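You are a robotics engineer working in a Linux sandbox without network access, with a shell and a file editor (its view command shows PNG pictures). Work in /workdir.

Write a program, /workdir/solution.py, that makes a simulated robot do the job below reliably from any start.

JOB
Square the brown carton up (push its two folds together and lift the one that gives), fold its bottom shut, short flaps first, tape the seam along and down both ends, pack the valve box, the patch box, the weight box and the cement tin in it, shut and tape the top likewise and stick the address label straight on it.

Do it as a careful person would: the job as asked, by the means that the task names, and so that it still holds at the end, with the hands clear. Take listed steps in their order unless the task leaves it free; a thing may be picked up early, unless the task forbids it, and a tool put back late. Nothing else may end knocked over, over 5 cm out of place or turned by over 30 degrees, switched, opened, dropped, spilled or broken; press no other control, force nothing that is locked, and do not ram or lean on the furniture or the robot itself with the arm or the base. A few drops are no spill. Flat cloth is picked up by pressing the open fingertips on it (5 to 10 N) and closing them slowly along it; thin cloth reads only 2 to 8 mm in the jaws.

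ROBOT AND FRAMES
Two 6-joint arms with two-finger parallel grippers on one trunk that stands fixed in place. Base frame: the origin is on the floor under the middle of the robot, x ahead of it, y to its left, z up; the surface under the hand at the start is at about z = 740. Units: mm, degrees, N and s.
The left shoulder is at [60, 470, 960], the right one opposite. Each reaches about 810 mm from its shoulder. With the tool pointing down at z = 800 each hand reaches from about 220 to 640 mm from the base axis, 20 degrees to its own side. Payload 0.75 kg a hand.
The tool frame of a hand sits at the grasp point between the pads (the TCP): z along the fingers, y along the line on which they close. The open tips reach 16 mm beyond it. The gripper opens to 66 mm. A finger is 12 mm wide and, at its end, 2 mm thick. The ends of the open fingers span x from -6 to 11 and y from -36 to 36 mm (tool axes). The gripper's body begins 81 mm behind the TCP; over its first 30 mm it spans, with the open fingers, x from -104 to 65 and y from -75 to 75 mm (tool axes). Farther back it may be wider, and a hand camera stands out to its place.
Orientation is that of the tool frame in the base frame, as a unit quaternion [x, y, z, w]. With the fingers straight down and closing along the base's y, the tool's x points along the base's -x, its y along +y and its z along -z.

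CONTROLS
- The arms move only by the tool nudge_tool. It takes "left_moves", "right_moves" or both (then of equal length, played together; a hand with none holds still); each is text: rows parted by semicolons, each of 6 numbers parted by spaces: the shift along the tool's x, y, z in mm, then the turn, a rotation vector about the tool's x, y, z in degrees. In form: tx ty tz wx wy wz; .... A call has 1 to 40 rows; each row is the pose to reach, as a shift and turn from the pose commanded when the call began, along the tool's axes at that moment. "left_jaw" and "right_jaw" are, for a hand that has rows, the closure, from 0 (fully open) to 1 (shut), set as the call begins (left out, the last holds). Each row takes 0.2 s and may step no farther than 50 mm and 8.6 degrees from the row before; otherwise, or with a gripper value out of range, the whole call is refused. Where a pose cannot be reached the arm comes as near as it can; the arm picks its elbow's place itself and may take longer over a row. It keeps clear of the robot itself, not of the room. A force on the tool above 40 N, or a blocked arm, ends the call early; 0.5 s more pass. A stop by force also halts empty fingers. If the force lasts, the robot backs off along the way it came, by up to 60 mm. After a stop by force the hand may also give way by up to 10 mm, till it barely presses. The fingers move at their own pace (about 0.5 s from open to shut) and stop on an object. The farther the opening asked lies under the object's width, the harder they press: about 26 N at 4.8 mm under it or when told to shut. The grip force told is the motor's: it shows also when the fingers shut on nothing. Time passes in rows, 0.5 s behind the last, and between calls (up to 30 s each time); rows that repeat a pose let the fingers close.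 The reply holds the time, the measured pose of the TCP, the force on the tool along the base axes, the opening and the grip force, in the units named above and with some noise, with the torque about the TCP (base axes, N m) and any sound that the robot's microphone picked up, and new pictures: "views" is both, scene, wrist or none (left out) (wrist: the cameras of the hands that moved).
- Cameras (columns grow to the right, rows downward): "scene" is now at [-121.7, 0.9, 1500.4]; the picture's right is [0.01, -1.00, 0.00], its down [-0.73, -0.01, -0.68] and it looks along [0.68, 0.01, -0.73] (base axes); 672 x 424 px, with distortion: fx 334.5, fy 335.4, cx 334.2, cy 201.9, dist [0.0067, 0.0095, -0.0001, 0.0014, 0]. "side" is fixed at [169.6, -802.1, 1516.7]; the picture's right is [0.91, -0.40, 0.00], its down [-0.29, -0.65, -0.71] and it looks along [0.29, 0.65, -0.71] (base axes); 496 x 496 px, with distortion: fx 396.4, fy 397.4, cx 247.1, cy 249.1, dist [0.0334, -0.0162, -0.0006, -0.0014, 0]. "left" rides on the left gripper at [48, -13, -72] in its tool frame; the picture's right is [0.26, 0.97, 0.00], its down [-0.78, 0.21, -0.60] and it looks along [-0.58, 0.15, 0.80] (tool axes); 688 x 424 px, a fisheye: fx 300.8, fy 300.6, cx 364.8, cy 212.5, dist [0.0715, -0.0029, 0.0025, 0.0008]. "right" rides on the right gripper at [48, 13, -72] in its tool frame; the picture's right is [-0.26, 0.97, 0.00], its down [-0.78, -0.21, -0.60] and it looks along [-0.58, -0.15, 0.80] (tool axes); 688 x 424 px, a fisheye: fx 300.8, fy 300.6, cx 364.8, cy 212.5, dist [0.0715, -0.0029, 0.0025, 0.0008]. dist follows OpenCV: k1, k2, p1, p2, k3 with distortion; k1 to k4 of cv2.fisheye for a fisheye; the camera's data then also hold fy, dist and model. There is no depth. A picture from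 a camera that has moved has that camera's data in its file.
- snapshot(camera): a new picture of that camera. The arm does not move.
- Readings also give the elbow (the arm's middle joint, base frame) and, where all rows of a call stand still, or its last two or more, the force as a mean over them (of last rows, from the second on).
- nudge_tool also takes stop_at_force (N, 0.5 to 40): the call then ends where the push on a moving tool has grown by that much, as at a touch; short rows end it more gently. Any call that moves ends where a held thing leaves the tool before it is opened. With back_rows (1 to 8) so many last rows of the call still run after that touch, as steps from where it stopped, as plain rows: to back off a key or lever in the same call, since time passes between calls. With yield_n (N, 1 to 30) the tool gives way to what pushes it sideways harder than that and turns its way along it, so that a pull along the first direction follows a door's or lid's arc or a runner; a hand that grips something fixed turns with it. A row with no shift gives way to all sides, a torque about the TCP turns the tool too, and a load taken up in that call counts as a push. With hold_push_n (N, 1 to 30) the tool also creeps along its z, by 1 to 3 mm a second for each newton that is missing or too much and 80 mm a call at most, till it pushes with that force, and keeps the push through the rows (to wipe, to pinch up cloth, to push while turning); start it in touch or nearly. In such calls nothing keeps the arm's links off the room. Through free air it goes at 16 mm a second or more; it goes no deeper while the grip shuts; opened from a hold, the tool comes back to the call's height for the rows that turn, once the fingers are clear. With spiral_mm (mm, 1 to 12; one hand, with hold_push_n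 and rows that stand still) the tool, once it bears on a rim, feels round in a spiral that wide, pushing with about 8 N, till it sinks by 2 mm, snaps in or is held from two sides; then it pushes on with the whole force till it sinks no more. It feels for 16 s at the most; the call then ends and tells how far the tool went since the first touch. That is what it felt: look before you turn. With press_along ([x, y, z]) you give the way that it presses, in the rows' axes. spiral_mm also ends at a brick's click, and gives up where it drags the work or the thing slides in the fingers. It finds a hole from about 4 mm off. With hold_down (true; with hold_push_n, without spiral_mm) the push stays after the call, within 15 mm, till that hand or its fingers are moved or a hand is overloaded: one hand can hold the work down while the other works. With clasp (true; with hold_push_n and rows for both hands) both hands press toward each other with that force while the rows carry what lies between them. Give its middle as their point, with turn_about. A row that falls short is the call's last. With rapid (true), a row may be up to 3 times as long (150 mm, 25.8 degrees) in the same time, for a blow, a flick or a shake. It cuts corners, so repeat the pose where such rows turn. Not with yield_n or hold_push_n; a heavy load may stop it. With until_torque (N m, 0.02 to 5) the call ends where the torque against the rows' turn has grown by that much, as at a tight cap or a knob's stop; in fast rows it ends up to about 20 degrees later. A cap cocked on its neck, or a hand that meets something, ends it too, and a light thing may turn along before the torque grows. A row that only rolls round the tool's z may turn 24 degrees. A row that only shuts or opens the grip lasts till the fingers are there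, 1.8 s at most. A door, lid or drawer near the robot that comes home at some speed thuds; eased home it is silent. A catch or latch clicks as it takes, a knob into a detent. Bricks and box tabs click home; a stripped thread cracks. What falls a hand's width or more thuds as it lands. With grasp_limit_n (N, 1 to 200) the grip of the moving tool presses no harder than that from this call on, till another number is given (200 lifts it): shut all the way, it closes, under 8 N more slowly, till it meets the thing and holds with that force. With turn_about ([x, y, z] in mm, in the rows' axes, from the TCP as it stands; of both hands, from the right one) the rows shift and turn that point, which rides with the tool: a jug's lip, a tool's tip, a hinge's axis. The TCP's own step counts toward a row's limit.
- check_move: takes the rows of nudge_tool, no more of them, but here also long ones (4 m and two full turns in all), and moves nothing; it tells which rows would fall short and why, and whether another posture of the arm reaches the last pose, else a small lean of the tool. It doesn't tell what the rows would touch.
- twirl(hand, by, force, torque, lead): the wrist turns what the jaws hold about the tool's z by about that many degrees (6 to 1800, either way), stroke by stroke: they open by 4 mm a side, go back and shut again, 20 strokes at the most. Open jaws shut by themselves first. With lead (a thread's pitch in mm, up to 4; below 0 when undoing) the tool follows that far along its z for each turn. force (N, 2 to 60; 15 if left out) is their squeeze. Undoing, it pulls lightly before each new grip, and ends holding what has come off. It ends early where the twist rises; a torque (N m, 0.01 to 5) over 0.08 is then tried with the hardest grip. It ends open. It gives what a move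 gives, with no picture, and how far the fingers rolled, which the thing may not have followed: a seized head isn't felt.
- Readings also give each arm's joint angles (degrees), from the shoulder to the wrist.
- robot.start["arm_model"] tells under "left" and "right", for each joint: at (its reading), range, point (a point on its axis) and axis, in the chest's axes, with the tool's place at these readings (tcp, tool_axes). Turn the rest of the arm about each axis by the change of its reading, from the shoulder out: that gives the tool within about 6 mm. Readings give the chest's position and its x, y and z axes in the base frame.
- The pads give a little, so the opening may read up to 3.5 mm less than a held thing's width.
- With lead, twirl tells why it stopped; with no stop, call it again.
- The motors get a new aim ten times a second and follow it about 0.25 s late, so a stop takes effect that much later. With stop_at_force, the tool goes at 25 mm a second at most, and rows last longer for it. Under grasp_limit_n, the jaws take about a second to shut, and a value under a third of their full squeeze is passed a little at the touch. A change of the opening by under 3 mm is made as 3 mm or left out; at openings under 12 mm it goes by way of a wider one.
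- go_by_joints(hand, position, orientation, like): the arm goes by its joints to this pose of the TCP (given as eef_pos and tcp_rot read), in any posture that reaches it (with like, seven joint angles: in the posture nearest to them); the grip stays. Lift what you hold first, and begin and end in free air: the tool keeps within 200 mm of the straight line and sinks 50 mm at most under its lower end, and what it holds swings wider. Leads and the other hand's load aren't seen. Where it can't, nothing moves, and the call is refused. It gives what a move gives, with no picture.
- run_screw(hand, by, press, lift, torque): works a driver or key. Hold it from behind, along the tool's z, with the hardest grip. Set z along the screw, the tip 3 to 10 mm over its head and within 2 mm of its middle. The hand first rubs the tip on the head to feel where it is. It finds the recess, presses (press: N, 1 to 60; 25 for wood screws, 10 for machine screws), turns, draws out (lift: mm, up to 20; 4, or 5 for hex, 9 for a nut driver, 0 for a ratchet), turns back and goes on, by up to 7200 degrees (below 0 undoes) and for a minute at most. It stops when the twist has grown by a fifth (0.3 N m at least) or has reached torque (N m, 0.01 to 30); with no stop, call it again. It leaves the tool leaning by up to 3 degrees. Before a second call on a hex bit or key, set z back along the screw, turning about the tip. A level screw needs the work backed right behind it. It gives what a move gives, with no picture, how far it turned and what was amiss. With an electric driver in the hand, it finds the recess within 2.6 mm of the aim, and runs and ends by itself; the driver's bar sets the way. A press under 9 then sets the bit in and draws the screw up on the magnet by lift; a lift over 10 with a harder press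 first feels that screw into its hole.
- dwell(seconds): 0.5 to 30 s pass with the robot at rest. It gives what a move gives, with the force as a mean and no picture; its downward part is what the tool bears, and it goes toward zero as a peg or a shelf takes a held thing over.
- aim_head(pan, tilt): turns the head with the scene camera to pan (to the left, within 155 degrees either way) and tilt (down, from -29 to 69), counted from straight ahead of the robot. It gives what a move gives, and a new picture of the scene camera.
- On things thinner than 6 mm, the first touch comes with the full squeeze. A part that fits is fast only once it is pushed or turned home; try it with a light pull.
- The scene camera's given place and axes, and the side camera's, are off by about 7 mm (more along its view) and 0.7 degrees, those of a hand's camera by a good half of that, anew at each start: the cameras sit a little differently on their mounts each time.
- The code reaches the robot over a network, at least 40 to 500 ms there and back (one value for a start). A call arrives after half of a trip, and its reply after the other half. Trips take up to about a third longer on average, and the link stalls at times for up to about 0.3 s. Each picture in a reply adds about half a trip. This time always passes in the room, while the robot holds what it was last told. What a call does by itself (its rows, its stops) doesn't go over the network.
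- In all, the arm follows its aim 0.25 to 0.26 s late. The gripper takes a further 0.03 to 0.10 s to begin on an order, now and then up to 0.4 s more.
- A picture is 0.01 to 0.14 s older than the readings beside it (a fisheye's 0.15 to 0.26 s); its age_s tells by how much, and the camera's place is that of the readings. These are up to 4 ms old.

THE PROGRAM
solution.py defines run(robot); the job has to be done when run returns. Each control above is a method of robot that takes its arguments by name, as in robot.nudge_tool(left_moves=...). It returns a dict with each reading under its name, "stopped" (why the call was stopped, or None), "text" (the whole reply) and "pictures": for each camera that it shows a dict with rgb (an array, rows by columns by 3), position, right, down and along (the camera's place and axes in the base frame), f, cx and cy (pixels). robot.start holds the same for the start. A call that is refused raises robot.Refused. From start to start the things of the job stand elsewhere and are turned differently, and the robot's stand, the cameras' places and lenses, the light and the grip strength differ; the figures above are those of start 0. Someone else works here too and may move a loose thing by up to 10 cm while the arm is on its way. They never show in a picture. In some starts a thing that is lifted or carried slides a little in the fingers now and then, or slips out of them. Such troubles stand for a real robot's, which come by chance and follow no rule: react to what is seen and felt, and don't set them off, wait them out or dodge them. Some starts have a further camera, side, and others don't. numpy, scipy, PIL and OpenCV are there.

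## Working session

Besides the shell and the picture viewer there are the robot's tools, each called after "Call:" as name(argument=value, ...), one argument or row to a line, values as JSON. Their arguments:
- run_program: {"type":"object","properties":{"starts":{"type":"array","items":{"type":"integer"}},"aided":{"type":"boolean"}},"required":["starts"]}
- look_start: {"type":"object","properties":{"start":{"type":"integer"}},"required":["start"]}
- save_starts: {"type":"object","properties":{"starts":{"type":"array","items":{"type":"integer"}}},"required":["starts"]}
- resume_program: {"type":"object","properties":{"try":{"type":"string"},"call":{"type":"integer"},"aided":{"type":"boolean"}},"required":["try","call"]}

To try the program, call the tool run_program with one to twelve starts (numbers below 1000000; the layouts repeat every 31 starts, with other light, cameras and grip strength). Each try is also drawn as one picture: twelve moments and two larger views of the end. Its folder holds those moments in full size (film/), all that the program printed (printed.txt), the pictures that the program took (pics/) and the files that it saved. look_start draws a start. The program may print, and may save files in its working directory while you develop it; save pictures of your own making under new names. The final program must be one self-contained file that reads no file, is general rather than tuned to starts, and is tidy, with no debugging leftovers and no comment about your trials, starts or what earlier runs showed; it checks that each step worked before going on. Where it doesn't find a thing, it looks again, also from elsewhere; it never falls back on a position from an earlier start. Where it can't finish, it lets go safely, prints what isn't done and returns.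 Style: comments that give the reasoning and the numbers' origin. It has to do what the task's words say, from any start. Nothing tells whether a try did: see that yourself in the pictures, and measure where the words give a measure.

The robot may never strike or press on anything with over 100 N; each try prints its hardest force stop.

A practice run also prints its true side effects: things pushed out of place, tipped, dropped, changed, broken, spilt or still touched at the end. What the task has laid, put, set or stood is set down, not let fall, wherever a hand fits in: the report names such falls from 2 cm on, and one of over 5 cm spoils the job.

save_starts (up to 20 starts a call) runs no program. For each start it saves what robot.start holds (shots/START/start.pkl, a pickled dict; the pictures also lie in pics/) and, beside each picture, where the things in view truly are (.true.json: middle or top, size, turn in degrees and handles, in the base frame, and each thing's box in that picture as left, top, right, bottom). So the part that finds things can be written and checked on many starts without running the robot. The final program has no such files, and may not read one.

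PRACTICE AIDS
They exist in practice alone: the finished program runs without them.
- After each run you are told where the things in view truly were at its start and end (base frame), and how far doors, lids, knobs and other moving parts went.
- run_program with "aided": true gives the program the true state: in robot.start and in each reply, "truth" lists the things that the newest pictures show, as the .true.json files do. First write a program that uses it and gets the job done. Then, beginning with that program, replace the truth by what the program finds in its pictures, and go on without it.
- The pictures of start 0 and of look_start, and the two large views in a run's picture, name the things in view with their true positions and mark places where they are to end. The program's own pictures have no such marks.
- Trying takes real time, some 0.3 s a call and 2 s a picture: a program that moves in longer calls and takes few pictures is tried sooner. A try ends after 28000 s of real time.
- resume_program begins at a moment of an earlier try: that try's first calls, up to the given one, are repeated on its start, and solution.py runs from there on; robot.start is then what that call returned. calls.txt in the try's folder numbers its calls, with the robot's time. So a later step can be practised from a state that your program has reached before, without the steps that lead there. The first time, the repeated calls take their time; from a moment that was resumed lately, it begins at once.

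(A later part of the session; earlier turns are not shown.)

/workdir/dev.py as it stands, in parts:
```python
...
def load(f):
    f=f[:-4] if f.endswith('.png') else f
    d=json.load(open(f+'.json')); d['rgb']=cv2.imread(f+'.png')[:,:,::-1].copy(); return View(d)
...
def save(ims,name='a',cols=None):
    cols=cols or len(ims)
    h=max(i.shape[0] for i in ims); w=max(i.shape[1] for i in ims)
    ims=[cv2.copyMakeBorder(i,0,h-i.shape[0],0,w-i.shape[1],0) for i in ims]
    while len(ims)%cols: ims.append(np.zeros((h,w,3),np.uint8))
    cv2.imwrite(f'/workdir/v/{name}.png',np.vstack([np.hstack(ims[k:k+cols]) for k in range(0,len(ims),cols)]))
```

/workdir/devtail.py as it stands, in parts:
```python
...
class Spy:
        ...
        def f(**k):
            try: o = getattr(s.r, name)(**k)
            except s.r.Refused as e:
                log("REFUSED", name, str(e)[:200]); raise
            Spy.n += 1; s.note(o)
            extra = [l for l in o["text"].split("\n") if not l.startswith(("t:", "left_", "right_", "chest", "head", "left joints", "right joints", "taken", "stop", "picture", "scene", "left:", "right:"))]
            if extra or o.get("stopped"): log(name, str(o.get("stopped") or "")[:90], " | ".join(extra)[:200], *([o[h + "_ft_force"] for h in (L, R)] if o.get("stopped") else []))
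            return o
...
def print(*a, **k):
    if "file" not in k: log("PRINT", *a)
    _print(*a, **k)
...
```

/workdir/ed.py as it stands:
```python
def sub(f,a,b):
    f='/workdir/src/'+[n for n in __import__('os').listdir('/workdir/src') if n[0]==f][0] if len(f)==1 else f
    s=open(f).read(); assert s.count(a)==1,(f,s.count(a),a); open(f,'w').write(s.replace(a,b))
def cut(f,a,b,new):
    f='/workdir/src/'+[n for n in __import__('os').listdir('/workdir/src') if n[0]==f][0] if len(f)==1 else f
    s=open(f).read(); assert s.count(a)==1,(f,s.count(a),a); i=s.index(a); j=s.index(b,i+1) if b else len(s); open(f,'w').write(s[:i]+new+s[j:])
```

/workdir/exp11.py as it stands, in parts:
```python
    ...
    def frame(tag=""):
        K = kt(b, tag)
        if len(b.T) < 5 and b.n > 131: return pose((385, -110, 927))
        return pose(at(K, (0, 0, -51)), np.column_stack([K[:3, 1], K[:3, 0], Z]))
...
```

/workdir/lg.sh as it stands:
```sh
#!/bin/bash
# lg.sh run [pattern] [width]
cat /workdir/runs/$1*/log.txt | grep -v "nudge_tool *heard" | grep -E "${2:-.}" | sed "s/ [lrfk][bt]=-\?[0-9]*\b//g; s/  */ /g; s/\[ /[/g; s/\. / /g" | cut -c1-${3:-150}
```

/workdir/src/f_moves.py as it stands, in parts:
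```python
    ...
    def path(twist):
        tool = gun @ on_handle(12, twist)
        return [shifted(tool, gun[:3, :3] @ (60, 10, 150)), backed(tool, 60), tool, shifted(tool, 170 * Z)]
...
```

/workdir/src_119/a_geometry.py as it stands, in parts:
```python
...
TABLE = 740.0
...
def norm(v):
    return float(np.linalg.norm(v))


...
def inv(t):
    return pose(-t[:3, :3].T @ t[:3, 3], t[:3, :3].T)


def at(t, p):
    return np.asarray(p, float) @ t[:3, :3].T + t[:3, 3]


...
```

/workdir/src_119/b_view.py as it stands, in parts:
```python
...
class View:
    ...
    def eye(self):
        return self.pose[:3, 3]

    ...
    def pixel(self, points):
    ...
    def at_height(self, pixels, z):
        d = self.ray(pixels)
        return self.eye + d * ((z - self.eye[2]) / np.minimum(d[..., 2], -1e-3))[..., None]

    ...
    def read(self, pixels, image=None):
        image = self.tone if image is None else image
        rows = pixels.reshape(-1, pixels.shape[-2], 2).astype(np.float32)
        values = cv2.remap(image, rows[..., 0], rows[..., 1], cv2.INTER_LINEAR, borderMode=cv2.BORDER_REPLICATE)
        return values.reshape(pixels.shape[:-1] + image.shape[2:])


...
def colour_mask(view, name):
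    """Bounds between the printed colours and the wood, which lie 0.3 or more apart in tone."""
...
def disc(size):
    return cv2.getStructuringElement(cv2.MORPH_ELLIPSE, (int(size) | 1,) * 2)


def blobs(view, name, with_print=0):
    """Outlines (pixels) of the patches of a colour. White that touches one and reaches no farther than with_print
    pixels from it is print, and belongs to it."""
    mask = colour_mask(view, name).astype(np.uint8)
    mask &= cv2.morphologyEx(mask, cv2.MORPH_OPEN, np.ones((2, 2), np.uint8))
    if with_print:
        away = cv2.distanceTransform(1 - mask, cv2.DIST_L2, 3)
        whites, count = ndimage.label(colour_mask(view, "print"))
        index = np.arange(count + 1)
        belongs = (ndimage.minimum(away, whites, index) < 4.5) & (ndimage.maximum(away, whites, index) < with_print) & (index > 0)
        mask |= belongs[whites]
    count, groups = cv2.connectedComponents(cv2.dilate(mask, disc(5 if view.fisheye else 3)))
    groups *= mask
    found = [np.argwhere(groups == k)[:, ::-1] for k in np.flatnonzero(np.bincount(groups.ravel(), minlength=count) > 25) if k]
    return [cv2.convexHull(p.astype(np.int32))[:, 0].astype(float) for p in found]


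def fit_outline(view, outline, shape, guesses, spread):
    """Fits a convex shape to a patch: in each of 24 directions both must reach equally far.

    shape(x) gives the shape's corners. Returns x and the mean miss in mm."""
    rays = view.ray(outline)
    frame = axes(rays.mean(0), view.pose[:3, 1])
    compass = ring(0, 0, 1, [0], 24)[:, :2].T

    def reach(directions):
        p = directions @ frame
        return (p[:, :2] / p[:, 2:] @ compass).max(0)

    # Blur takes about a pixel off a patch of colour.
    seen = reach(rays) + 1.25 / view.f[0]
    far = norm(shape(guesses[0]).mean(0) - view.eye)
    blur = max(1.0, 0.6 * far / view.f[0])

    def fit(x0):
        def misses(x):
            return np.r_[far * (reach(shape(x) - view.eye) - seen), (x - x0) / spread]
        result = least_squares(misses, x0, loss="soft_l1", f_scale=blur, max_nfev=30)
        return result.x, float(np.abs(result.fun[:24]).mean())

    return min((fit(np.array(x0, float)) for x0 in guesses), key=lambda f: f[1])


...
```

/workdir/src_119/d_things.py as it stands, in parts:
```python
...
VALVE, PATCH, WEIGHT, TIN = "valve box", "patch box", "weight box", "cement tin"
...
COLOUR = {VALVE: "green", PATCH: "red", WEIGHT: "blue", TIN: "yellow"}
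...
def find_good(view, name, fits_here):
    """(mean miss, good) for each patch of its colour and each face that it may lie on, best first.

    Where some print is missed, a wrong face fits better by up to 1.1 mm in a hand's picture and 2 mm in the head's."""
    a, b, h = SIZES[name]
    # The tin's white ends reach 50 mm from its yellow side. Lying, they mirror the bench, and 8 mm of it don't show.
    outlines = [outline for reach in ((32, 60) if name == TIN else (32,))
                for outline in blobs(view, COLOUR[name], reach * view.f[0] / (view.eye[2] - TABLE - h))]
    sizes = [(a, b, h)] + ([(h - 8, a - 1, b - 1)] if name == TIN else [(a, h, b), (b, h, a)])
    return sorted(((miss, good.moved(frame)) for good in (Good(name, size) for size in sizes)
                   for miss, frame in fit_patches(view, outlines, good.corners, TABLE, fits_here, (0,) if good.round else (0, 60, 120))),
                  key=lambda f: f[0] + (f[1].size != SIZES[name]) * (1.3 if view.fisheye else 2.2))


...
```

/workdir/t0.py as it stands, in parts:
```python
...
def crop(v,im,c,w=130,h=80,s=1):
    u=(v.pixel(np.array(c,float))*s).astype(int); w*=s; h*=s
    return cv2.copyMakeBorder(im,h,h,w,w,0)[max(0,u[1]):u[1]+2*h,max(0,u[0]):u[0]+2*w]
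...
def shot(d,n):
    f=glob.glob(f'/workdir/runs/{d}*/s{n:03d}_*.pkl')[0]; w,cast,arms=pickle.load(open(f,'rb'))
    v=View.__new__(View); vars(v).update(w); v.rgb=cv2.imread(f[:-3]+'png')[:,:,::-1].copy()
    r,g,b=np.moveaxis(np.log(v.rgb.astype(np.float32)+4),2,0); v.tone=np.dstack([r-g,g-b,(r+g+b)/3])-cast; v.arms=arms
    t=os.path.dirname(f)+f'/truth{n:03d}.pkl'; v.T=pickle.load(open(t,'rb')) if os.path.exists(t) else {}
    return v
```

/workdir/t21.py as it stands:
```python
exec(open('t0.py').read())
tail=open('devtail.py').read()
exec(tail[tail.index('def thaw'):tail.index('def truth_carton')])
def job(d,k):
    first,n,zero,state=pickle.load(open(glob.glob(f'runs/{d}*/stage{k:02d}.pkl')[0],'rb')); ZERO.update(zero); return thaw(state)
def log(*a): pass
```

Call:
run_program(
  starts=[68,69,70,71,72,73],
  aided=true,
)

```text
start 68: the program ran to its end; ended at 1350 s after 665 calls; force stops 0; side effects: none; picture: runs/126_start68/film.png
truly, at the start (base frame, mm): brown carton middle [427.0, -146.0, 742.0], turned -83.0 degrees; valve box middle [343.0, 106.0, 761.0], turned -166.0 degrees; brown carton inside top [383.0, -151.0, 828.0], turned -83.0 degrees; patch box middle [340.0, 272.0, 756.0], turned -163.0 degrees; weight box middle [475.0, 225.0, 757.0], turned -70.0 degrees; cement tin middle [481.0, 62.0, 766.0], turned -106.0 degrees; address label middle [588.0, 80.0, 815.0], turned -115.0 degrees; brown carton left bottom flap middle [334.0, -122.0, 749.0], turned to 0.0 degrees (shut 90.0, open 0.0); brown carton front bottom flap middle [334.0, -157.0, 742.0], turned to 0.0 degrees (shut 90.0, open 0.0); brown carton left wall middle [423.0, -111.0, 749.0], turned to 2.0 degrees (shut 90.0, open 0.0);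 brown carton back bottom flap middle [353.0, -326.0, 752.0], turned to 0.0 degrees (shut 90.0, open 0.0); brown carton left top flap middle [512.0, -101.0, 749.0], turned to 0.0 degrees (shut 90.0, open 0.0); brown carton back wall middle [446.0, -315.0, 752.0], turned to 178.0 degrees (shut 90.0, open 0.0); brown carton front top flap middle [520.0, -136.0, 742.0], turned to 0.0 degrees (shut 90.0, open 0.0); spare tape roll middle [470.0, 350.0, 764.0], turned -90.0 degrees; label feeder middle [611.0, 68.0, 777.0], turned -115.0 degrees
truly, at the end (base frame, mm): brown carton middle [458.0, -141.0, 792.0], turned -53.0 degrees; valve box middle [440.0, -215.0, 768.0], turned 128.0 degrees; brown carton inside top [389.0, -194.0, 748.0], turned -53.0 degrees; patch box middle [334.0, -185.0, 763.0], turned 126.0 degrees; weight box middle [398.0, -139.0, 764.0], turned 127.0 degrees; address label middle [423.0, -169.0, 845.0], turned -143.0 degrees; brown carton right top flap middle [437.0, -257.0, 839.0], turned to 90.0 degrees (shut 90.0, open 0.0); brown carton back top flap middle [355.0, -222.0, 843.0], turned to 90.1 degrees (shut 90.0, open 0.0); brown carton front top flap middle [423.0, -167.0, 843.0], turned to 90.3 degrees (shut 90.0, open 0.0); brown carton right wall middle [463.0, -291.0, 792.0], turned to 89.3 degrees (shut 90.0, open 0.0); brown carton left top flap middle [342.0, -132.0, 839.0], turned to 90.0 degrees (shut 90.0, open 0.0)
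truly, parts that move: brown carton left bottom flap turns from 90 (shut) to 0 (open) degrees: 0 at the start, 0 to 112.7 on the way, 89.7 at the end; brown carton front bottom flap turns from 90 (shut) to 0 (open) degrees: 0 at the start, -1.5 to 90.3 on the way, 90 at the end; brown carton left wall turns from 90 (shut) to 0 (open) degrees: 2 at the start, 2 to 135 on the way, 89.3 at the end; brown carton back bottom flap turns from 90 (shut) to 0 (open) degrees: 0 at the start, -1.5 to 90.3 on the way, 90 at the end; brown carton left top flap turns from 90 (shut) to 0 (open) degrees: 0 at the start, 0 to 115.7 on the way, 90 at the end; brown carton back wall turns from 90 (shut) to 0 (open) degrees: 178 at the start, 45 to 178 on the way, 90.7 at the end; brown carton front top flap turns from 90 (shut) to 0 (open) degrees: 0 at the start, -1.2 to 90.3 on the way, 90.3 at the end; brown carton back top flap turns from 90 (shut) to 0 (open) degrees: 0 at the start, 0 to 90.3 on the way, 90.1 at the end
again: the left hand has lost what it held [('pack', 2534), ('take', 1857), ('move', 760)]
reached step 21

start 69: the program ran to its end; ended at 1212 s after 599 calls; force stops 0; side effects: none; picture: runs/126_start69/film.png
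truly, at the start (base frame, mm): brown carton middle [415.0, -142.0, 742.0], turned -58.0 degrees; valve box middle [355.0, 113.0, 761.0], turned 5.0 degrees; brown carton inside top [377.0, -166.0, 828.0], turned -58.0 degrees; patch box middle [330.0, 277.0, 756.0], turned 165.0 degrees; weight box middle [483.0, 198.0, 757.0], turned -177.0 degrees; cement tin middle [462.0, 103.0, 766.0], turned -95.0 degrees; address label middle [577.0, 112.0, 815.0], turned -98.0 degrees; brown carton left bottom flap middle [320.0, -160.0, 749.0], turned to 0.0 degrees (shut 90.0, open 0.0); brown carton left top flap middle [473.0, -65.0, 749.0], turned to 0.0 degrees (shut 90.0, open 0.0); brown carton left wall middle [396.0, -112.0, 749.0], turned to 2.0 degrees (shut 90.0, open 0.0); label feeder middle [603.0, 108.0, 777.0], turned -98.0 degrees; spare tape roll middle [470.0, 350.0, 764.0], turned -90.0 degrees; brown carton front bottom flap middle [335.0, -192.0, 742.0], turned to 0.0 degrees (shut 90.0, open 0.0); brown carton front top flap middle [495.0, -93.0, 742.0], turned to 0.0 degrees (shut 90.0, open 0.0); brown carton back bottom flap middle [424.0, -336.0, 752.0], turned to 0.0 degrees (shut 90.0, open 0.0); brown carton back wall middle [504.0, -287.0, 752.0], turned to 178.0 degrees (shut 90.0, open 0.0)
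truly, at the end (base frame, mm): brown carton middle [454.0, -135.0, 792.0], turned -53.0 degrees; valve box middle [453.0, -209.0, 768.0], turned -57.0 degrees; brown carton inside top [385.0, -188.0, 748.0], turned -53.0 degrees; patch box middle [334.0, -179.0, 763.0], turned 127.0 degrees; weight box middle [394.0, -135.0, 764.0], turned 126.0 degrees; cement tin middle [389.0, -254.0, 773.0], turned -72.0 degrees; address label middle [423.0, -170.0, 845.0], turned -143.0 degrees; brown carton right top flap middle [433.0, -254.0, 839.0], turned to 90.0 degrees (shut 90.0, open 0.0); brown carton back top flap middle [354.0, -219.0, 843.0], turned to 90.1 degrees (shut 90.0, open 0.0); brown carton front top flap middle [420.0, -161.0, 843.0], turned to 90.3 degrees (shut 90.0, open 0.0); brown carton right wall middle [460.0, -288.0, 792.0], turned to 87.8 degrees (shut 90.0, open 0.0); brown carton left top flap middle [341.0, -126.0, 839.0], turned to 90.0 degrees (shut 90.0, open 0.0)
truly, parts that move: brown carton left bottom flap turns from 90 (shut) to 0 (open) degrees: 0 at the start, 0 to 111.9 on the way, 89.7 at the end; brown carton left top flap turns from 90 (shut) to 0 (open) degrees: 0 at the start, 0 to 114.2 on the way, 90 at the end; brown carton left wall turns from 90 (shut) to 0 (open) degrees: 2 at the start, 2 to 134 on the way, 87.8 at the end; brown carton front bottom flap turns from 90 (shut) to 0 (open) degrees: 0 at the start, -1.5 to 90.3 on the way, 90 at the end; brown carton front top flap turns from 90 (shut) to 0 (open) degrees: 0 at the start, -0.9 to 90.3 on the way, 90.3 at the end; brown carton back bottom flap turns from 90 (shut) to 0 (open) degrees: 0 at the start, -1.5 to 90.3 on the way, 90 at the end; brown carton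 back wall turns from 90 (shut) to 0 (open) degrees: 178 at the start, 46 to 178 on the way, 92.2 at the end; brown carton back top flap turns from 90 (shut) to 0 (open) degrees: 0 at the start, 0 to 90.3 on the way, 90.1 at the end
reached step 21

start 70: the program ran to its end; ended at 1340 s after 642 calls; force stops 0; side effects: none; picture: runs/126_start70/film.png
truly, at the start (base frame, mm): brown carton middle [393.0, -13.0, 742.0], turned -90.0 degrees; valve box middle [305.0, 192.0, 761.0], turned -29.0 degrees; brown carton inside top [349.0, -13.0, 828.0], turned -90.0 degrees; patch box middle [346.0, 364.0, 756.0], turned -57.0 degrees; weight box middle [446.0, 322.0, 757.0], turned -13.0 degrees; cement tin middle [467.0, 173.0, 766.0], turned -117.0 degrees; address label middle [568.0, 277.0, 815.0], turned -107.0 degrees; brown carton left wall middle [394.0, 22.0, 749.0], turned to 2.0 degrees (shut 90.0, open 0.0); brown carton left bottom flap middle [304.0, 23.0, 749.0], turned to 0.0 degrees (shut 90.0, open 0.0); brown carton front bottom flap middle [300.0, -12.0, 742.0], turned to 0.0 degrees (shut 90.0, open 0.0); brown carton left top flap middle [484.0, 21.0, 749.0], turned to 0.0 degrees (shut 90.0, open 0.0); brown carton front top flap middle [487.0, -14.0, 742.0], turned to 0.0 degrees (shut 90.0, open 0.0); brown carton back wall middle [392.0, -183.0, 752.0], turned to 178.0 degrees (shut 90.0, open 0.0); brown carton back bottom flap middle [298.0, -182.0, 752.0], turned to 0.0 degrees (shut 90.0, open 0.0); brown carton right wall middle [392.0, -218.0, 745.0], turned to 2.0 degrees (shut 90.0, open 0.0); brown carton right bottom flap middle [302.0, -217.0, 745.0], turned to -0.0 degrees (shut 90.0, open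 0.0)
truly, at the end (base frame, mm): brown carton middle [467.0, -132.0, 792.0], turned -53.0 degrees; valve box middle [465.0, -204.0, 768.0], turned -57.0 degrees; brown carton inside top [398.0, -185.0, 748.0], turned -53.0 degrees; patch box middle [348.0, -175.0, 763.0], turned 129.0 degrees; weight box middle [413.0, -135.0, 764.0], turned -51.0 degrees; cement tin middle [405.0, -254.0, 773.0], turned -124.0 degrees; address label middle [438.0, -164.0, 845.0], turned -142.0 degrees; brown carton right top flap middle [446.0, -251.0, 839.0], turned to 90.0 degrees (shut 90.0, open 0.0); brown carton back top flap middle [367.0, -216.0, 843.0], turned to 90.1 degrees (shut 90.0, open 0.0); brown carton front top flap middle [433.0, -158.0, 843.0], turned to 90.3 degrees (shut 90.0, open 0.0); brown carton right wall middle [474.0, -284.0, 792.0], turned to 87.8 degrees (shut 90.0, open 0.0); brown carton left top flap middle [354.0, -124.0, 839.0], turned to 90.0 degrees (shut 90.0, open 0.0)
truly, parts that move: brown carton left wall turns from 90 (shut) to 0 (open) degrees: 2 at the start, 2 to 132.6 on the way, 87.8 at the end; brown carton left bottom flap turns from 90 (shut) to 0 (open) degrees: 0 at the start, 0 to 114.9 on the way, 89.7 at the end; brown carton front bottom flap turns from 90 (shut) to 0 (open) degrees: 0 at the start, 0 to 90.3 on the way, 90 at the end; brown carton left top flap turns from 90 (shut) to 0 (open) degrees: 0 at the start, -1.1 to 116.2 on the way, 90 at the end; brown carton front top flap turns from 90 (shut) to 0 (open) degrees: 0 at the start, -2.4 to 90.3 on the way, 90.3 at the end; brown carton back wall turns from 90 (shut) to 0 (open) degrees: 178 at the start, 47.4 to 178 on the way, 92.2 at the end; brown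 carton back bottom flap turns from 90 (shut) to 0 (open) degrees: 0 at the start, -0.9 to 90.3 on the way, 90 at the end; brown carton right wall turns from 90 (shut) to 0 (open) degrees: 2 at the start, 2 to 132.6 on the way, 87.8 at the end
again: the right arm can't reach [ 621. -468. 1069.] [('lay_tape', 2394), ('travel', 1237)]
reached step 21

start 71: the program ran to its end; ended at 1425 s after 679 calls; force stops 0; side effects: none; picture: runs/126_start71/film.png
truly, at the start (base frame, mm): brown carton middle [529.0, -229.0, 742.0], turned -84.0 degrees; valve box middle [310.0, -60.0, 761.0], turned 78.0 degrees; brown carton inside top [485.0, -234.0, 828.0], turned -84.0 degrees; patch box middle [429.0, 111.0, 756.0], turned -107.0 degrees; weight box middle [335.0, 157.0, 757.0], turned 112.0 degrees; cement tin middle [447.0, -13.0, 766.0], turned -66.0 degrees; address label middle [557.0, 59.0, 815.0], turned -108.0 degrees; brown carton front bottom flap middle [436.0, -239.0, 742.0], turned to 0.0 degrees (shut 90.0, open 0.0); brown carton left bottom flap middle [436.0, -204.0, 749.0], turned to 0.0 degrees (shut 90.0, open 0.0); brown carton back bottom flap middle [453.0, -408.0, 752.0], turned to 0.0 degrees (shut 90.0, open 0.0); spare tape roll middle [470.0, 250.0, 764.0], turned -90.0 degrees; label feeder middle [581.0, 51.0, 777.0], turned -108.0 degrees; brown carton left wall middle [525.0, -194.0, 749.0], turned to 2.0 degrees (shut 90.0, open 0.0); brown carton right bottom flap middle [461.0, -442.0, 745.0], turned to -0.0 degrees (shut 90.0, open 0.0); brown carton back wall middle [547.0, -398.0, 752.0], turned to 178.0 degrees (shut 90.0, open 0.0); brown carton left top flap middle [615.0, -185.0, 749.0],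 turned to 0.0 degrees (shut 90.0, open 0.0)
truly, at the end (base frame, mm): brown carton middle [484.0, -122.0, 792.0], turned -52.0 degrees; valve box middle [482.0, -197.0, 768.0], turned 126.0 degrees; brown carton inside top [415.0, -175.0, 748.0], turned -52.0 degrees; patch box middle [363.0, -170.0, 763.0], turned -53.0 degrees; weight box middle [423.0, -118.0, 764.0], turned 128.0 degrees; cement tin middle [423.0, -244.0, 773.0], turned -29.0 degrees; address label middle [454.0, -154.0, 845.0], turned -142.0 degrees; brown carton right top flap middle [464.0, -239.0, 839.0], turned to 90.0 degrees (shut 90.0, open 0.0); brown carton back top flap middle [383.0, -205.0, 843.0], turned to 90.1 degrees (shut 90.0, open 0.0); brown carton front top flap middle [449.0, -148.0, 843.0], turned to 90.3 degrees (shut 90.0, open 0.0); brown carton right wall middle [491.0, -273.0, 792.0], turned to 88.5 degrees (shut 90.0, open 0.0)
truly, parts that move: brown carton front bottom flap turns from 90 (shut) to 0 (open) degrees: 0 at the start, -2.2 to 90.3 on the way, 90 at the end; brown carton left bottom flap turns from 90 (shut) to 0 (open) degrees: 0 at the start, 0 to 113.5 on the way, 89.7 at the end; brown carton back bottom flap turns from 90 (shut) to 0 (open) degrees: 0 at the start, -1.3 to 90.3 on the way, 90 at the end; brown carton left wall turns from 90 (shut) to 0 (open) degrees: 2 at the start, 2 to 134.1 on the way, 88.5 at the end; brown carton right bottom flap turns from 90 (shut) to 0 (open) degrees: -0 at the start, -0.1 to 121.4 on the way, 89.7 at the end; brown carton back wall turns from 90 (shut) to 0 (open) degrees: 178 at the start, 45.9 to 178 on the way, 91.5 at the end; brown carton left top flap turns from 90 (shut) to 0 (open) degrees: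 0 at the start, 0 to 114 on the way, 90 at the end; brown carton back top flap turns from 90 (shut) to 0 (open) degrees: 0 at the start, -0.2 to 90.3 on the way, 90.1 at the end
reached step 21

start 72: the program ran to its end; ended at 1510 s after 647 calls; force stops 0; side effects: none; picture: runs/126_start72/film.png
truly, at the start (base frame, mm): brown carton middle [490.0, -65.0, 742.0], turned -90.0 degrees; valve box middle [385.0, 150.0, 761.0], turned -4.0 degrees; brown carton inside top [445.0, -65.0, 828.0], turned -90.0 degrees; patch box middle [337.0, 284.0, 756.0], turned 94.0 degrees; weight box middle [511.0, 264.0, 757.0], turned -48.0 degrees; cement tin middle [504.0, 172.0, 766.0], turned -24.0 degrees; address label middle [605.0, 180.0, 815.0], turned -90.0 degrees; brown carton front bottom flap middle [396.0, -65.0, 742.0], turned to 0.0 degrees (shut 90.0, open 0.0); brown carton left bottom flap middle [400.0, -30.0, 749.0], turned to 0.0 degrees (shut 90.0, open 0.0); brown carton back bottom flap middle [396.0, -235.0, 752.0], turned to 0.0 degrees (shut 90.0, open 0.0); brown carton left wall middle [490.0, -30.0, 749.0], turned to 2.0 degrees (shut 90.0, open 0.0); brown carton right bottom flap middle [400.0, -270.0, 745.0], turned to -0.0 degrees (shut 90.0, open 0.0); brown carton back wall middle [490.0, -235.0, 752.0], turned to 178.0 degrees (shut 90.0, open 0.0); spare tape roll middle [520.0, 400.0, 764.0], turned -90.0 degrees; label feeder middle [631.0, 180.0, 777.0], turned -90.0 degrees; brown carton right wall middle [490.0, -270.0, 745.0], turned to 2.0 degrees (shut 90.0, open 0.0)
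truly, at the end (base frame, mm): brown carton middle [483.0, -113.0, 792.0], turned -49.0 degrees; valve box middle [481.0, -190.0, 768.0], turned 128.0 degrees; brown carton inside top [417.0, -169.0, 748.0], turned -49.0 degrees; patch box middle [365.0, -176.0, 762.0], turned -49.0 degrees; weight box middle [425.0, -121.0, 764.0], turned -50.0 degrees; cement tin middle [424.0, -242.0, 773.0], turned -33.0 degrees; address label middle [451.0, -147.0, 845.0], turned -139.0 degrees; brown carton right top flap middle [468.0, -227.0, 839.0], turned to 90.0 degrees (shut 90.0, open 0.0); brown carton back top flap middle [382.0, -195.0, 843.0], turned to 90.1 degrees (shut 90.0, open 0.0); brown carton front top flap middle [450.0, -141.0, 843.0], turned to 90.3 degrees (shut 90.0, open 0.0); brown carton right wall middle [496.0, -260.0, 792.0], turned to 91.3 degrees (shut 90.0, open 0.0)
truly, parts that move: brown carton front bottom flap turns from 90 (shut) to 0 (open) degrees: 0 at the start, 0 to 90.3 on the way, 90 at the end; brown carton left bottom flap turns from 90 (shut) to 0 (open) degrees: 0 at the start, 0 to 107.2 on the way, 89.7 at the end; brown carton back bottom flap turns from 90 (shut) to 0 (open) degrees: 0 at the start, -0.4 to 90.3 on the way, 90 at the end; brown carton left wall turns from 90 (shut) to 0 (open) degrees: 2 at the start, 2 to 135 on the way, 91.3 at the end; brown carton right bottom flap turns from 90 (shut) to 0 (open) degrees: -0 at the start, -0.1 to 119.7 on the way, 89.7 at the end; brown carton back wall turns from 90 (shut) to 0 (open) degrees: 178 at the start, 45 to 178 on the way, 88.7 at the end; brown carton right wall turns from 90 (shut) to 0 (open) degrees: 2 at the start, 2 to 135 on the way, 91.3 at the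 end; brown carton right top flap turns from 90 (shut) to 0 (open) degrees: -0 at the start, -0.1 to 116.7 on the way, 90 at the end
reached step 21

start 73: the program ran to its end; ended at 1274 s after 619 calls; force stops 0; side effects: none; picture: runs/126_start73/film.png
truly, at the start (base frame, mm): brown carton middle [440.0, -215.0, 742.0], turned -90.0 degrees; valve box middle [335.0, 0.0, 761.0], turned -4.0 degrees; brown carton inside top [395.0, -215.0, 828.0], turned -90.0 degrees; patch box middle [365.0, 148.0, 756.0], turned 102.0 degrees; weight box middle [491.0, 142.0, 757.0], turned 89.0 degrees; cement tin middle [418.0, -26.0, 766.0], turned 93.0 degrees; address label middle [555.0, 30.0, 815.0], turned -90.0 degrees; spare tape roll middle [470.0, 250.0, 764.0], turned -90.0 degrees; label feeder middle [581.0, 30.0, 777.0], turned -90.0 degrees; brown carton left bottom flap middle [350.0, -180.0, 749.0], turned to 0.0 degrees (shut 90.0, open 0.0); brown carton front bottom flap middle [346.0, -215.0, 742.0], turned to 0.0 degrees (shut 90.0, open 0.0); brown carton back bottom flap middle [346.0, -385.0, 752.0], turned to 0.0 degrees (shut 90.0, open 0.0); brown carton left wall middle [440.0, -180.0, 749.0], turned to 2.0 degrees (shut 90.0, open 0.0); brown carton back wall middle [440.0, -385.0, 752.0], turned to 178.0 degrees (shut 90.0, open 0.0); brown carton right bottom flap middle [350.0, -420.0, 745.0], turned to -0.0 degrees (shut 90.0, open 0.0); brown carton right wall middle [440.0, -420.0, 745.0], turned to 2.0 degrees (shut 90.0, open 0.0)
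truly, at the end (base frame, mm): brown carton middle [465.0, -137.0, 792.0], turned -54.0 degrees; valve box middle [461.0, -208.0, 768.0], turned -55.0 degrees; brown carton inside top [395.0, -189.0, 748.0], turned -54.0 degrees; patch box middle [339.0, -175.0, 763.0], turned 119.0 degrees; weight box middle [413.0, -142.0, 763.0], turned 128.0 degrees; cement tin middle [398.0, -256.0, 773.0], turned 86.0 degrees; address label middle [439.0, -165.0, 845.0], turned -142.0 degrees; brown carton right top flap middle [442.0, -255.0, 839.0], turned to 90.0 degrees (shut 90.0, open 0.0); brown carton back top flap middle [363.0, -219.0, 843.0], turned to 90.0 degrees (shut 90.0, open 0.0); brown carton front top flap middle [430.0, -163.0, 843.0], turned to 90.3 degrees (shut 90.0, open 0.0); brown carton right wall middle [469.0, -289.0, 792.0], turned to 88.2 degrees (shut 90.0, open 0.0)
truly, parts that move: brown carton left bottom flap turns from 90 (shut) to 0 (open) degrees: 0 at the start, 0 to 111.1 on the way, 89.7 at the end; brown carton front bottom flap turns from 90 (shut) to 0 (open) degrees: 0 at the start, -1.5 to 90.3 on the way, 90 at the end; brown carton back bottom flap turns from 90 (shut) to 0 (open) degrees: 0 at the start, -1.5 to 90.3 on the way, 90 at the end; brown carton left wall turns from 90 (shut) to 0 (open) degrees: 2 at the start, 2 to 133.7 on the way, 88.2 at the end; brown carton back wall turns from 90 (shut) to 0 (open) degrees: 178 at the start, 46.3 to 178 on the way, 91.8 at the end; brown carton right bottom flap turns from 90 (shut) to 0 (open) degrees: -0 at the start, -0 to 118.9 on the way, 89.7 at the end; brown carton right wall turns from 90 (shut) to 0 (open) degrees: 2 at the start, 2 to 133.7 on the way, 88.2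 at the end; brown carton back top flap turns from 90 (shut) to 0 (open) degrees: 0 at the start, 0 to 90.3 on the way, 90 at the end
reached step 21
```

```bash
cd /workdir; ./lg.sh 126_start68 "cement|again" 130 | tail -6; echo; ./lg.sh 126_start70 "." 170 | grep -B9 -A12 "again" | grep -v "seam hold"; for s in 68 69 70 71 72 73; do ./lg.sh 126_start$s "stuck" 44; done
```

```text
#436 PRINT again: the left hand has lost what it held [('pack', 2534), ('take', 1857), ('move', 760)]
#443 cement tin (50, 50, 52) [504.5 116 ] 4 ('err', array([10.5, 20 ]), -68, 0)
#450 cement tin (50, 50, 52) [496.2 99.4] 4 ('err', array([2.2, 3.4]), -68, 0)
#453 cement tin (50, 50, 52) [496.7 99.2] 4 ('err', array([2.7, 3.2]), -68, 0)
#468 cement tin in carton (44, 49, 49) [65 -56.3 -103 ] 8.6
#468 === done 13 pack the cement tin cpu 2 t None

#192 === done 6 fold the bottom's long flaps cpu 1 t 420.0
#194 standing [387.5 -190.2 39.4 -1.5 93.3 90.3 89.3 87.3] 0.58 K [385 -190.1 876.2] yaw 39.3 l_z 0.00 h_z -1.00 th 88
#198 far end [0.3 7.2 -0.4 0.2] 0.38
#201 gun [637.7 -398.6 769 ] 32 1.0
#210 held [48.1 0.2 -196.8 -18.4 -7.4] 0.49 w 20.8 roller [41.4 -303.9 -100 ]
#210 held [56.5 -0.2 -205.8 -23.4 -3 ] 0.63 w 20.8 roller [31.5 -313 -127.1]
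#210 held [56.5 -0.2 -205.8 -23.4 -3 ] 0.63 w 20.8 roller [31.5 -313 -127.1]
#210 PRINT again: the right arm can't reach [621 -468 1069.] [('lay_tape', 2394), ('travel', 1237)]
#214 held [55.3 -0 -191.3 -18.4 4.3] 0.47 w 20.8 roller [14.9 -330.8 5.9]
#214 held [56.4 0 -206 -23 -3.6] 0.61 w 20.8 roller [32.8 -315.4 -3.1]
#214 held [56.4 0 -206 -23 -3.6] 0.61 w 20.8 roller [32.8 -315.4 -3.1]
#223 laid r at [444.1 -478.5 763 ] err [-0.9 0.1 3 ] [-0.3 -0.6 0.3] F [1.8 -0.9 11.2] w 20.5
#227 gun [632.1 -408.7 769 ] 32 1.0
#229 standing [389.1 -192.1 39.4 -2.7 87.3 92.4 93.9 87.1] 0.52 K [384.9 -189.8 876.2] yaw 39.2 l_z 0.00 h_z -1.00 th 88
#233 far end [-0.9 12 -0.7 2.8] 0.35
#236 gun [626.2 -398.5 769 ] 34 1.0
#665 stuck [0.9 1.8] -0.20685962945927372 {'
#599 stuck [6.1 0.6] 0.2360014463953064 {'na
#642 stuck [4.4 3.3] 0.43371035349812814 {'n
#679 stuck [5.1 3.2] -0.24119389178434858 {'
#647 stuck [6.6 -2.6] 0.41561779706890434 {'
#619 stuck [4.4 7.3] 1.1937081207900633 {'na
```

View /workdir/runs/126_start68/film.png

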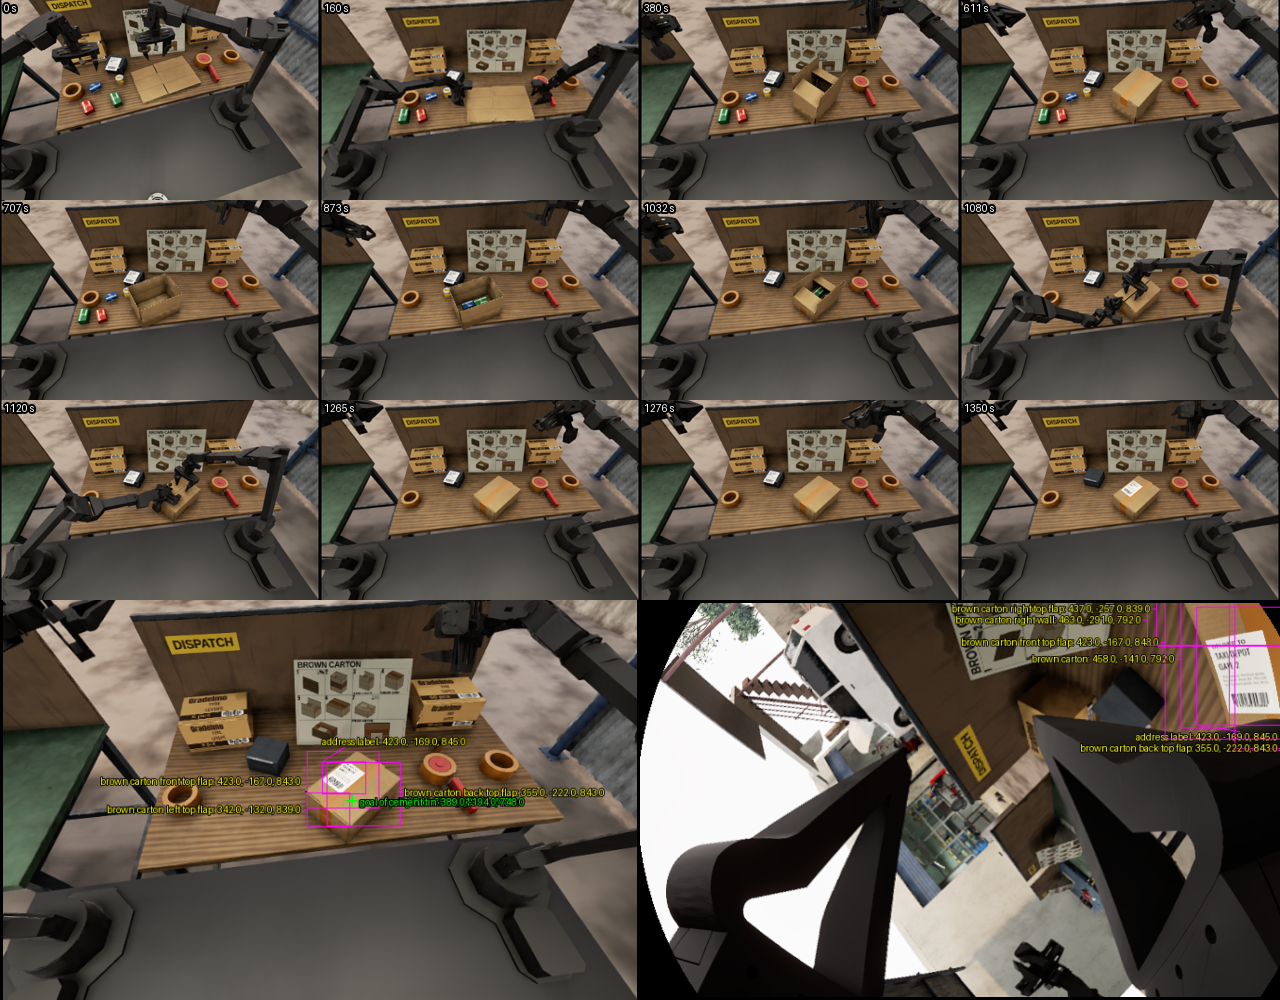

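```bash
cd /workdir && cat > t54.py <<'EOF'
exec(open('t21.py').read())
ims=[]
v=shot('126_start68',468); s=4; im=cv2.resize(v.rgb[:,:,::-1],None,fx=s,fy=s,interpolation=cv2.INTER_CUBIC)
for o in blobs(v,'yellow',32*v.f[0]/(v.eye[2]-TABLE-52)): cv2.polylines(im,[((o+.5)*s).astype(np.int32)],True,(255,0,255),1)
ims.append(crop(v,im,(345,-55,850),80,53,s)); print(v.fisheye, v.T.get(TIN,{}).get('centre'))
ims.append(shot('126_start70',210).rgb[:,:,::-1])
save(ims)
EOF
python3 t54.py; cat runs/1[12]?_start*/log.txt | grep "in carton" | awk '{print $2,$NF}' | sort -k1,1 -k2,2n | awk '{a[$1]=a[$1]" "$2} END{for(k in a)print k,a[k]}'; ./lg.sh 126_start70 "held \[" 100 | sed -n 7,16p
```

```text
False [317.0, -124.0, 773.0]
weight  0.3 0.4 0.4 0.5 0.5 0.6 0.6 0.9 2.1 2.4 2.5 2.9 3.1 3.1 3.1 3.1 3.3 3.4 3.5 3.6 3.6 3.7 3.8 4.0 4.1 4.1 4.3 4.9 5.0 5.2 5.4 6.0 6.8 7.5 7.9
patch  0.8 0.8 0.9 0.9 1.0 1.0 1.1 1.1 1.1 1.1 1.2 1.2 1.3 1.4 1.4 1.5 1.7 1.7 1.8 1.8 2.0 2.1 2.3 2.3 2.4 2.7 3.3 6.6 7.6 8.2 9.2 10.0 10.6 16.2 20.5
cement  0.6 0.7 1.0 1.0 1.1 1.3 1.4 1.4 1.5 1.5 1.6 1.8 1.9 2.0 2.1 2.7 2.9 2.9 3.0 3.2 3.2 3.2 3.4 3.9 4.2 4.4 5.0 5.4 6.2 8.6 8.9 9.8 10.0 13.1 13.6
valve  2.7 3.0 3.0 3.2 3.3 3.5 3.5 3.5 3.6 3.6 3.6 3.7 3.9 4.0 4.0 4.1 4.2 4.4 4.4 4.4 4.5 4.9 5.0 5.1 5.1 5.3 5.3 5.6 5.8 5.9 6.0 6.0 6.5 6.6 6.8 7.0
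#245 held [46.7 -0.5 -194.2 -13.7 -0.7] 0.83 w 21.8 roller [28.4 -318.4 -98.1]
#248 held [47.2 0.1 -194.9 -14.7 -0.2] 0.80 w 21.8 roller [-3.9 -200 14.4]
#252 held [47.1 0.5 -195 -14.2 -0.4] 0.74 w 21.8 roller [-3.6 -145.9 -40.6]
#266 held [46.5 -0.2 -194 -14.3 -1.7] 0.74 w 21.8 roller [-4.1 -120 32.2]
#281 held [45.7 -0.6 -194.2 -14 -1.2] 0.77 w 21.8 roller [-3.9 149.9 -1 ]
#296 held [45.7 0.7 -193.6 -14.5 -0.4] 0.76 w 21.8 roller [-2.8 169.5 104.6]
#539 held [47.5 -0.6 -194.6 -13.4 -0.4] 0.83 w 21.8 roller [65 -313.6 -17.1]
#542 held [47.7 0.1 -195.8 -13.7 -0.3] 0.76 w 21.8 roller [-4.3 -198.2 11.1]
#546 held [47.6 0.3 -195.2 -13.6 -0.4] 0.78 w 21.8 roller [-1.3 -149.3 -41 ]
#557 held [48.1 -0.3 -194 -13.7 -0.5] 0.86 w 21.8 roller [2.6 -113.6 37 ]
```

View /workdir/v/a.png

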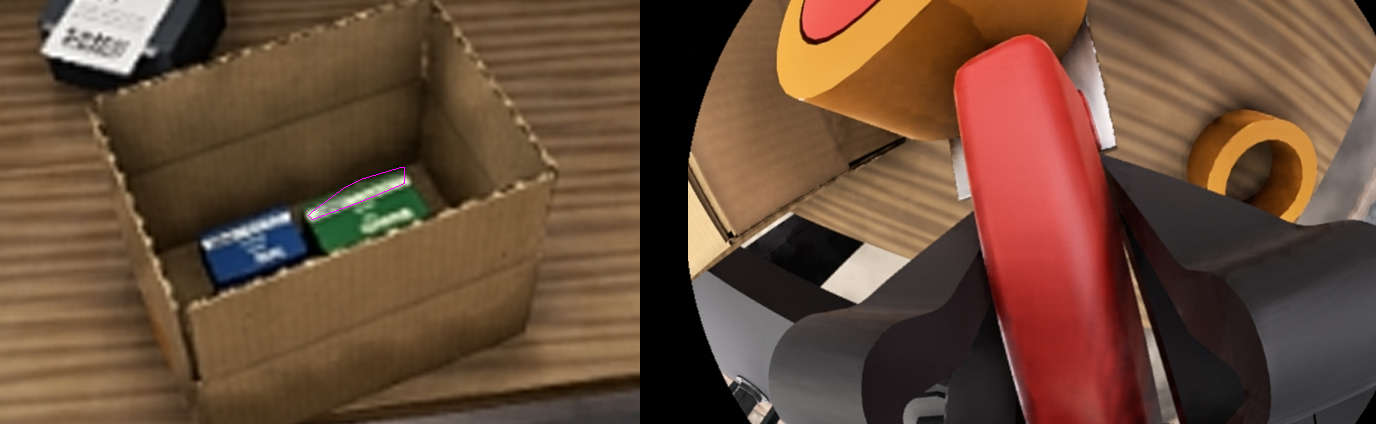

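```bash
cd /workdir && cat > t55.py <<'EOF'
exec(open('t21.py').read())
import re
for d in sorted(glob.glob('runs/11[2-9]_start*')+glob.glob('runs/12?_start*')):
    if not os.path.exists(d+'/log.txt'): continue
    for l in open(d+'/log.txt'):
        m=re.match(r'#(\d+) (cement tin|\w+ box) in carton',l)
        if not m: continue
        v=shot(d[5:]+'/../'+d[5:],int(m[1])); name=m[2]; t=v.T.get(name)
        J=pickle.load(open(d+'/stage10.pkl','rb'))[3] if os.path.exists(d+'/stage10.pkl') else None
        if J is None: continue
        top=J['packing_spot']; mask=colour_mask(v,COLOUR[name]).astype(np.uint8); mask&=cv2.morphologyEx(mask,cv2.MORPH_OPEN,np.ones((2,2),np.uint8))
        far=v.eye[2]-TABLE-40
        for o in blobs(v,COLOUR[name],32*v.f[0]/far):
            p=v.at_height(o,TABLE+20).mean(0)
            if np.all(np.abs(at(inv(top),p)[:2])<(100,135)):
                hull=cv2.fillPoly(np.zeros_like(mask),[o.astype(np.int32)],1); n=(hull&mask).sum()
                true=t is not None and cv2.pointPolygonTest(o.astype(np.float32),tuple(map(float,v.pixel(np.array(t['centre'],float)))),True)>-28*v.f[0]/far
                print('wrist' if v.fisheye else 'head',name.split()[0],'TRUE' if true else 'false',n,round(n*(norm(p-v.eye)/v.f[0])**2),d[5:],m[1])
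EOF
python3 t55.py > /tmp/c.txt; awk '{k=$1" "$2" "$3; a[k]=a[k]" "$5} END{for(k in a)print k":"a[k]}' <(sort -k5,5n /tmp/c.txt) | sort | cut -c1-210
```

```text
head cement false: 31 31 59
head patch TRUE: 833 923 1199 1287 1290 1369 1504 1740
head valve TRUE: 1832 2237 2361 2451 2798 2883 2985 3010 3034 3059 3178 3181 3204 3213 3282 3301 3316 3349 3370 3407 3455 3517 3519 3537 3568 3635 3645 3669 3675 3680 3729 3762 3820 3866 3881 4045
head weight TRUE: 1058 1201 1245 1264 1384 1594 1600 1608 1637 1688 1738 1751 1751 1880 1894 1929 1932 1933 1961 1966 2015 2067 2099 2140 2223 2224 2281
wrist cement TRUE: 92 96 479 497 508 511 517 526 527 536 538 566 569 577 579 580 586 589 591 605 623 625 627 630 655 665 673 690 690 730 745 2395
wrist cement false: 6
wrist patch TRUE: 3127 3163 3167 3195 3226 3311 3325 3339 3344 3365 3385 3397 3398 3405 3423 3427 3433 3435 3444 3448 3454 3457 3459 3470 3490 3541 3545
wrist patch false: 50
wrist weight TRUE: 2029 2298 2655 2719 2728 2805 2823 2836
```

```bash
cd /workdir && grep -E "cement TRUE [0-9]+ 9[26] " /tmp/c.txt; python3 t50.py > /tmp/b0.txt; cat > /tmp/e1.py <<'EOF'
from ed import *
sub('b','''def blobs(view, name, with_print=0):
    """Outlines (pixels) of the patches of a colour. White that touches one and reaches no farther than with_print
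    pixels from it is print, and belongs to it."""
    mask = colour_mask(view, name).astype(np.uint8)
    mask &= cv2.morphologyEx(mask, cv2.MORPH_OPEN, np.ones((2, 2), np.uint8))
''','''def blobs(view, name, with_print=0, least=0):
    """Outlines (pixels) of the patches with more than least pixels of a colour. White that touches one and reaches
    no farther than with_print pixels from it is print, and belongs to it."""
    mask = coloured = cv2.morphologyEx(colour_mask(view, name).astype(np.uint8), cv2.MORPH_OPEN, np.ones((2, 2), np.uint8)) & colour_mask(view, name)
''')
EOF
cat > /tmp/e1.py <<'EOF'
from ed import *
cut('b','def blobs(view, name, with_print=0):','def fit_outline','''def blobs(view, name, with_print=0, least=0):
    """Outlines (pixels) of the patches that have more than least pixels of a colour. White that touches one and
    reaches no farther than with_print pixels from it is print, and belongs to it."""
    coloured = colour_mask(view, name).astype(np.uint8)
    coloured &= cv2.morphologyEx(coloured, cv2.MORPH_OPEN, np.ones((2, 2), np.uint8))
    mask = coloured
    if with_print:
        away = cv2.distanceTransform(1 - coloured, cv2.DIST_L2, 3)
        whites, count = ndimage.label(colour_mask(view, "print"))
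        index = np.arange(count + 1)
        belongs = (ndimage.minimum(away, whites, index) < 4.5) & (ndimage.maximum(away, whites, index) < with_print) & (index > 0)
        mask = coloured | belongs[whites]
    count, groups = cv2.connectedComponents(cv2.dilate(mask, disc(5 if view.fisheye else 3)))
    groups *= mask
    sizes, colour = (np.bincount(groups[pixels > 0], minlength=count) for pixels in (mask, coloured))
    found = [np.argwhere(groups == k)[:, ::-1] for k in np.flatnonzero((sizes > 25) & (colour > least))]
    return [cv2.convexHull(p.astype(np.int32))[:, 0].astype(float) for p in found]


''')
sub('d','''    # The tin's white ends reach 50 mm from its yellow side. Lying, they mirror the bench, and 8 mm of it don't show.
    outlines = [outline for reach in ((32, 60) if name == TIN else (32,))
                for outline in blobs(view, COLOUR[name], reach * view.f[0] / (view.eye[2] - TABLE - h))]
''','''    scale = view.f[0] / (view.eye[2] - TABLE - h)
    # The tin's white ends reach 50 mm from its yellow side. Lying, they mirror the bench, and 8 mm of it don't show.
    # Where two colours meet, the blur makes up to 60 square mm of a third.
    outlines = [outline for reach in ((32, 60) if name == TIN else (32,)) for outline in blobs(view, COLOUR[name], reach * scale, 80 * scale ** 2)]
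''')
EOF
python3 /tmp/e1.py; python3 t50.py > /tmp/b1.txt; cat /tmp/b1.txt | cut -c1-700; diff <(tail -1 /tmp/b0.txt | tr ';' '\n') <(tail -1 /tmp/b1.txt | tr ';' '\n')
```

```text
wrist cement TRUE 81 96 114_start41 420
wrist cement TRUE 76 92 126_start72 442
scene valve box {'ok': 109} miss 1.53 max 2.4 err 4.6
scene patch box {'ok': 86} miss 2.19 max 3.8 err 5.9
scene weight box {'ok': 94, 'none': 1} miss 1.61 max 2.9 err 6.0
scene cement tin {'ok': 94, 'none': 1} miss 2.12 max 4.0 err 7.2
wrist valve box {'ok': 80} miss 1.13 max 3.3 err 4.7
wrist patch box {'ok': 83} miss 1.04 max 4.1 err 4.7
wrist weight box {'ok': 47} miss 0.96 max 2.4 err 4.6
wrist cement tin {'ok': 103, 'none': 1, 'face': 9} miss 0.95 max 2.4 err 4.6
113_start12 423 weigh none 5.7; 114_start52 103 cemen none 99.0; 124_start64 427 cemen face 1.9; 124_start64 433 cemen face 2.2; 124_start64 445 cemen face 2.1; 124_start64 451 cemen face 2.2; 124_start64 463 cemen face 2.1; 124_start64 469 cemen face 2.3; 124_start64 481 cemen face 2.1; 124_start64 487 cemen face 2.1; 125_start64 427 cemen face 1.9; 126_start72 37 cemen none 9.0
12c12
<  126_start72 37 cemen far 4.4
---
>  126_start72 37 cemen none 9.0
```

```bash
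cd /workdir && grep -E "114_start41 420|126_start72 442" /tmp/c.txt; ./lg.sh 126_start72 "cement|done [12] " 130 | head -8; cat > t54.py <<'EOF'
exec(open('t21.py').read())
ims=[]
v=shot('126_start72',37); s=5; im=cv2.resize(v.rgb[:,:,::-1],None,fx=s,fy=s,interpolation=cv2.INTER_CUBIC)
sc=v.f[0]/(v.eye[2]-TABLE-52)
for o in blobs(v,'yellow',32*sc): cv2.polylines(im,[((o+.5)*s).astype(np.int32)],True,(255,0,255),1)
ims.append(crop(v,im,(504,200,766),90,50,s)); print([(round(m,1),g.size,g.frame[:2,3]) for m,g in find_good(v,TIN,on_bench)])
save(ims)
EOF
python3 t54.py
```

```text
wrist cement TRUE 81 96 114_start41 420
wrist cement TRUE 439 536 114_start41 420
wrist cement TRUE 427 538 126_start72 442
wrist cement TRUE 76 92 126_start72 442
#46 cement tin (50, 50, 52) [511.7 170.3] -8 ('err', array([7.7, -1.7]), 16, 0)
#48 === done 1 find the things cpu 1 t None
#63 === done 2 make room cpu 2 t 127.7
#421 cement tin (50, 50, 52) [511.8 170 ] -8 ('err', array([7.8, -2 ]), 16, 0)
#424 cement tin (50, 50, 52) [508.2 171.1] -8 ('err', array([4.2, -0.9]), 16, 0)
#442 cement tin in carton (50, 50, 52) [-39.9 -58.8 -103 ] 13.1
#442 === done 13 pack the cement tin cpu 2 t None
[(9.0, (44, 49, 49), array([495.8, 165. ])), (9.0, (44, 49, 49), array([495.8, 165. ])), (12.1, (50, 50, 52), array([502.7, 166.5])), (12.1, (50, 50, 52), array([502.7, 166.5]))]
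```

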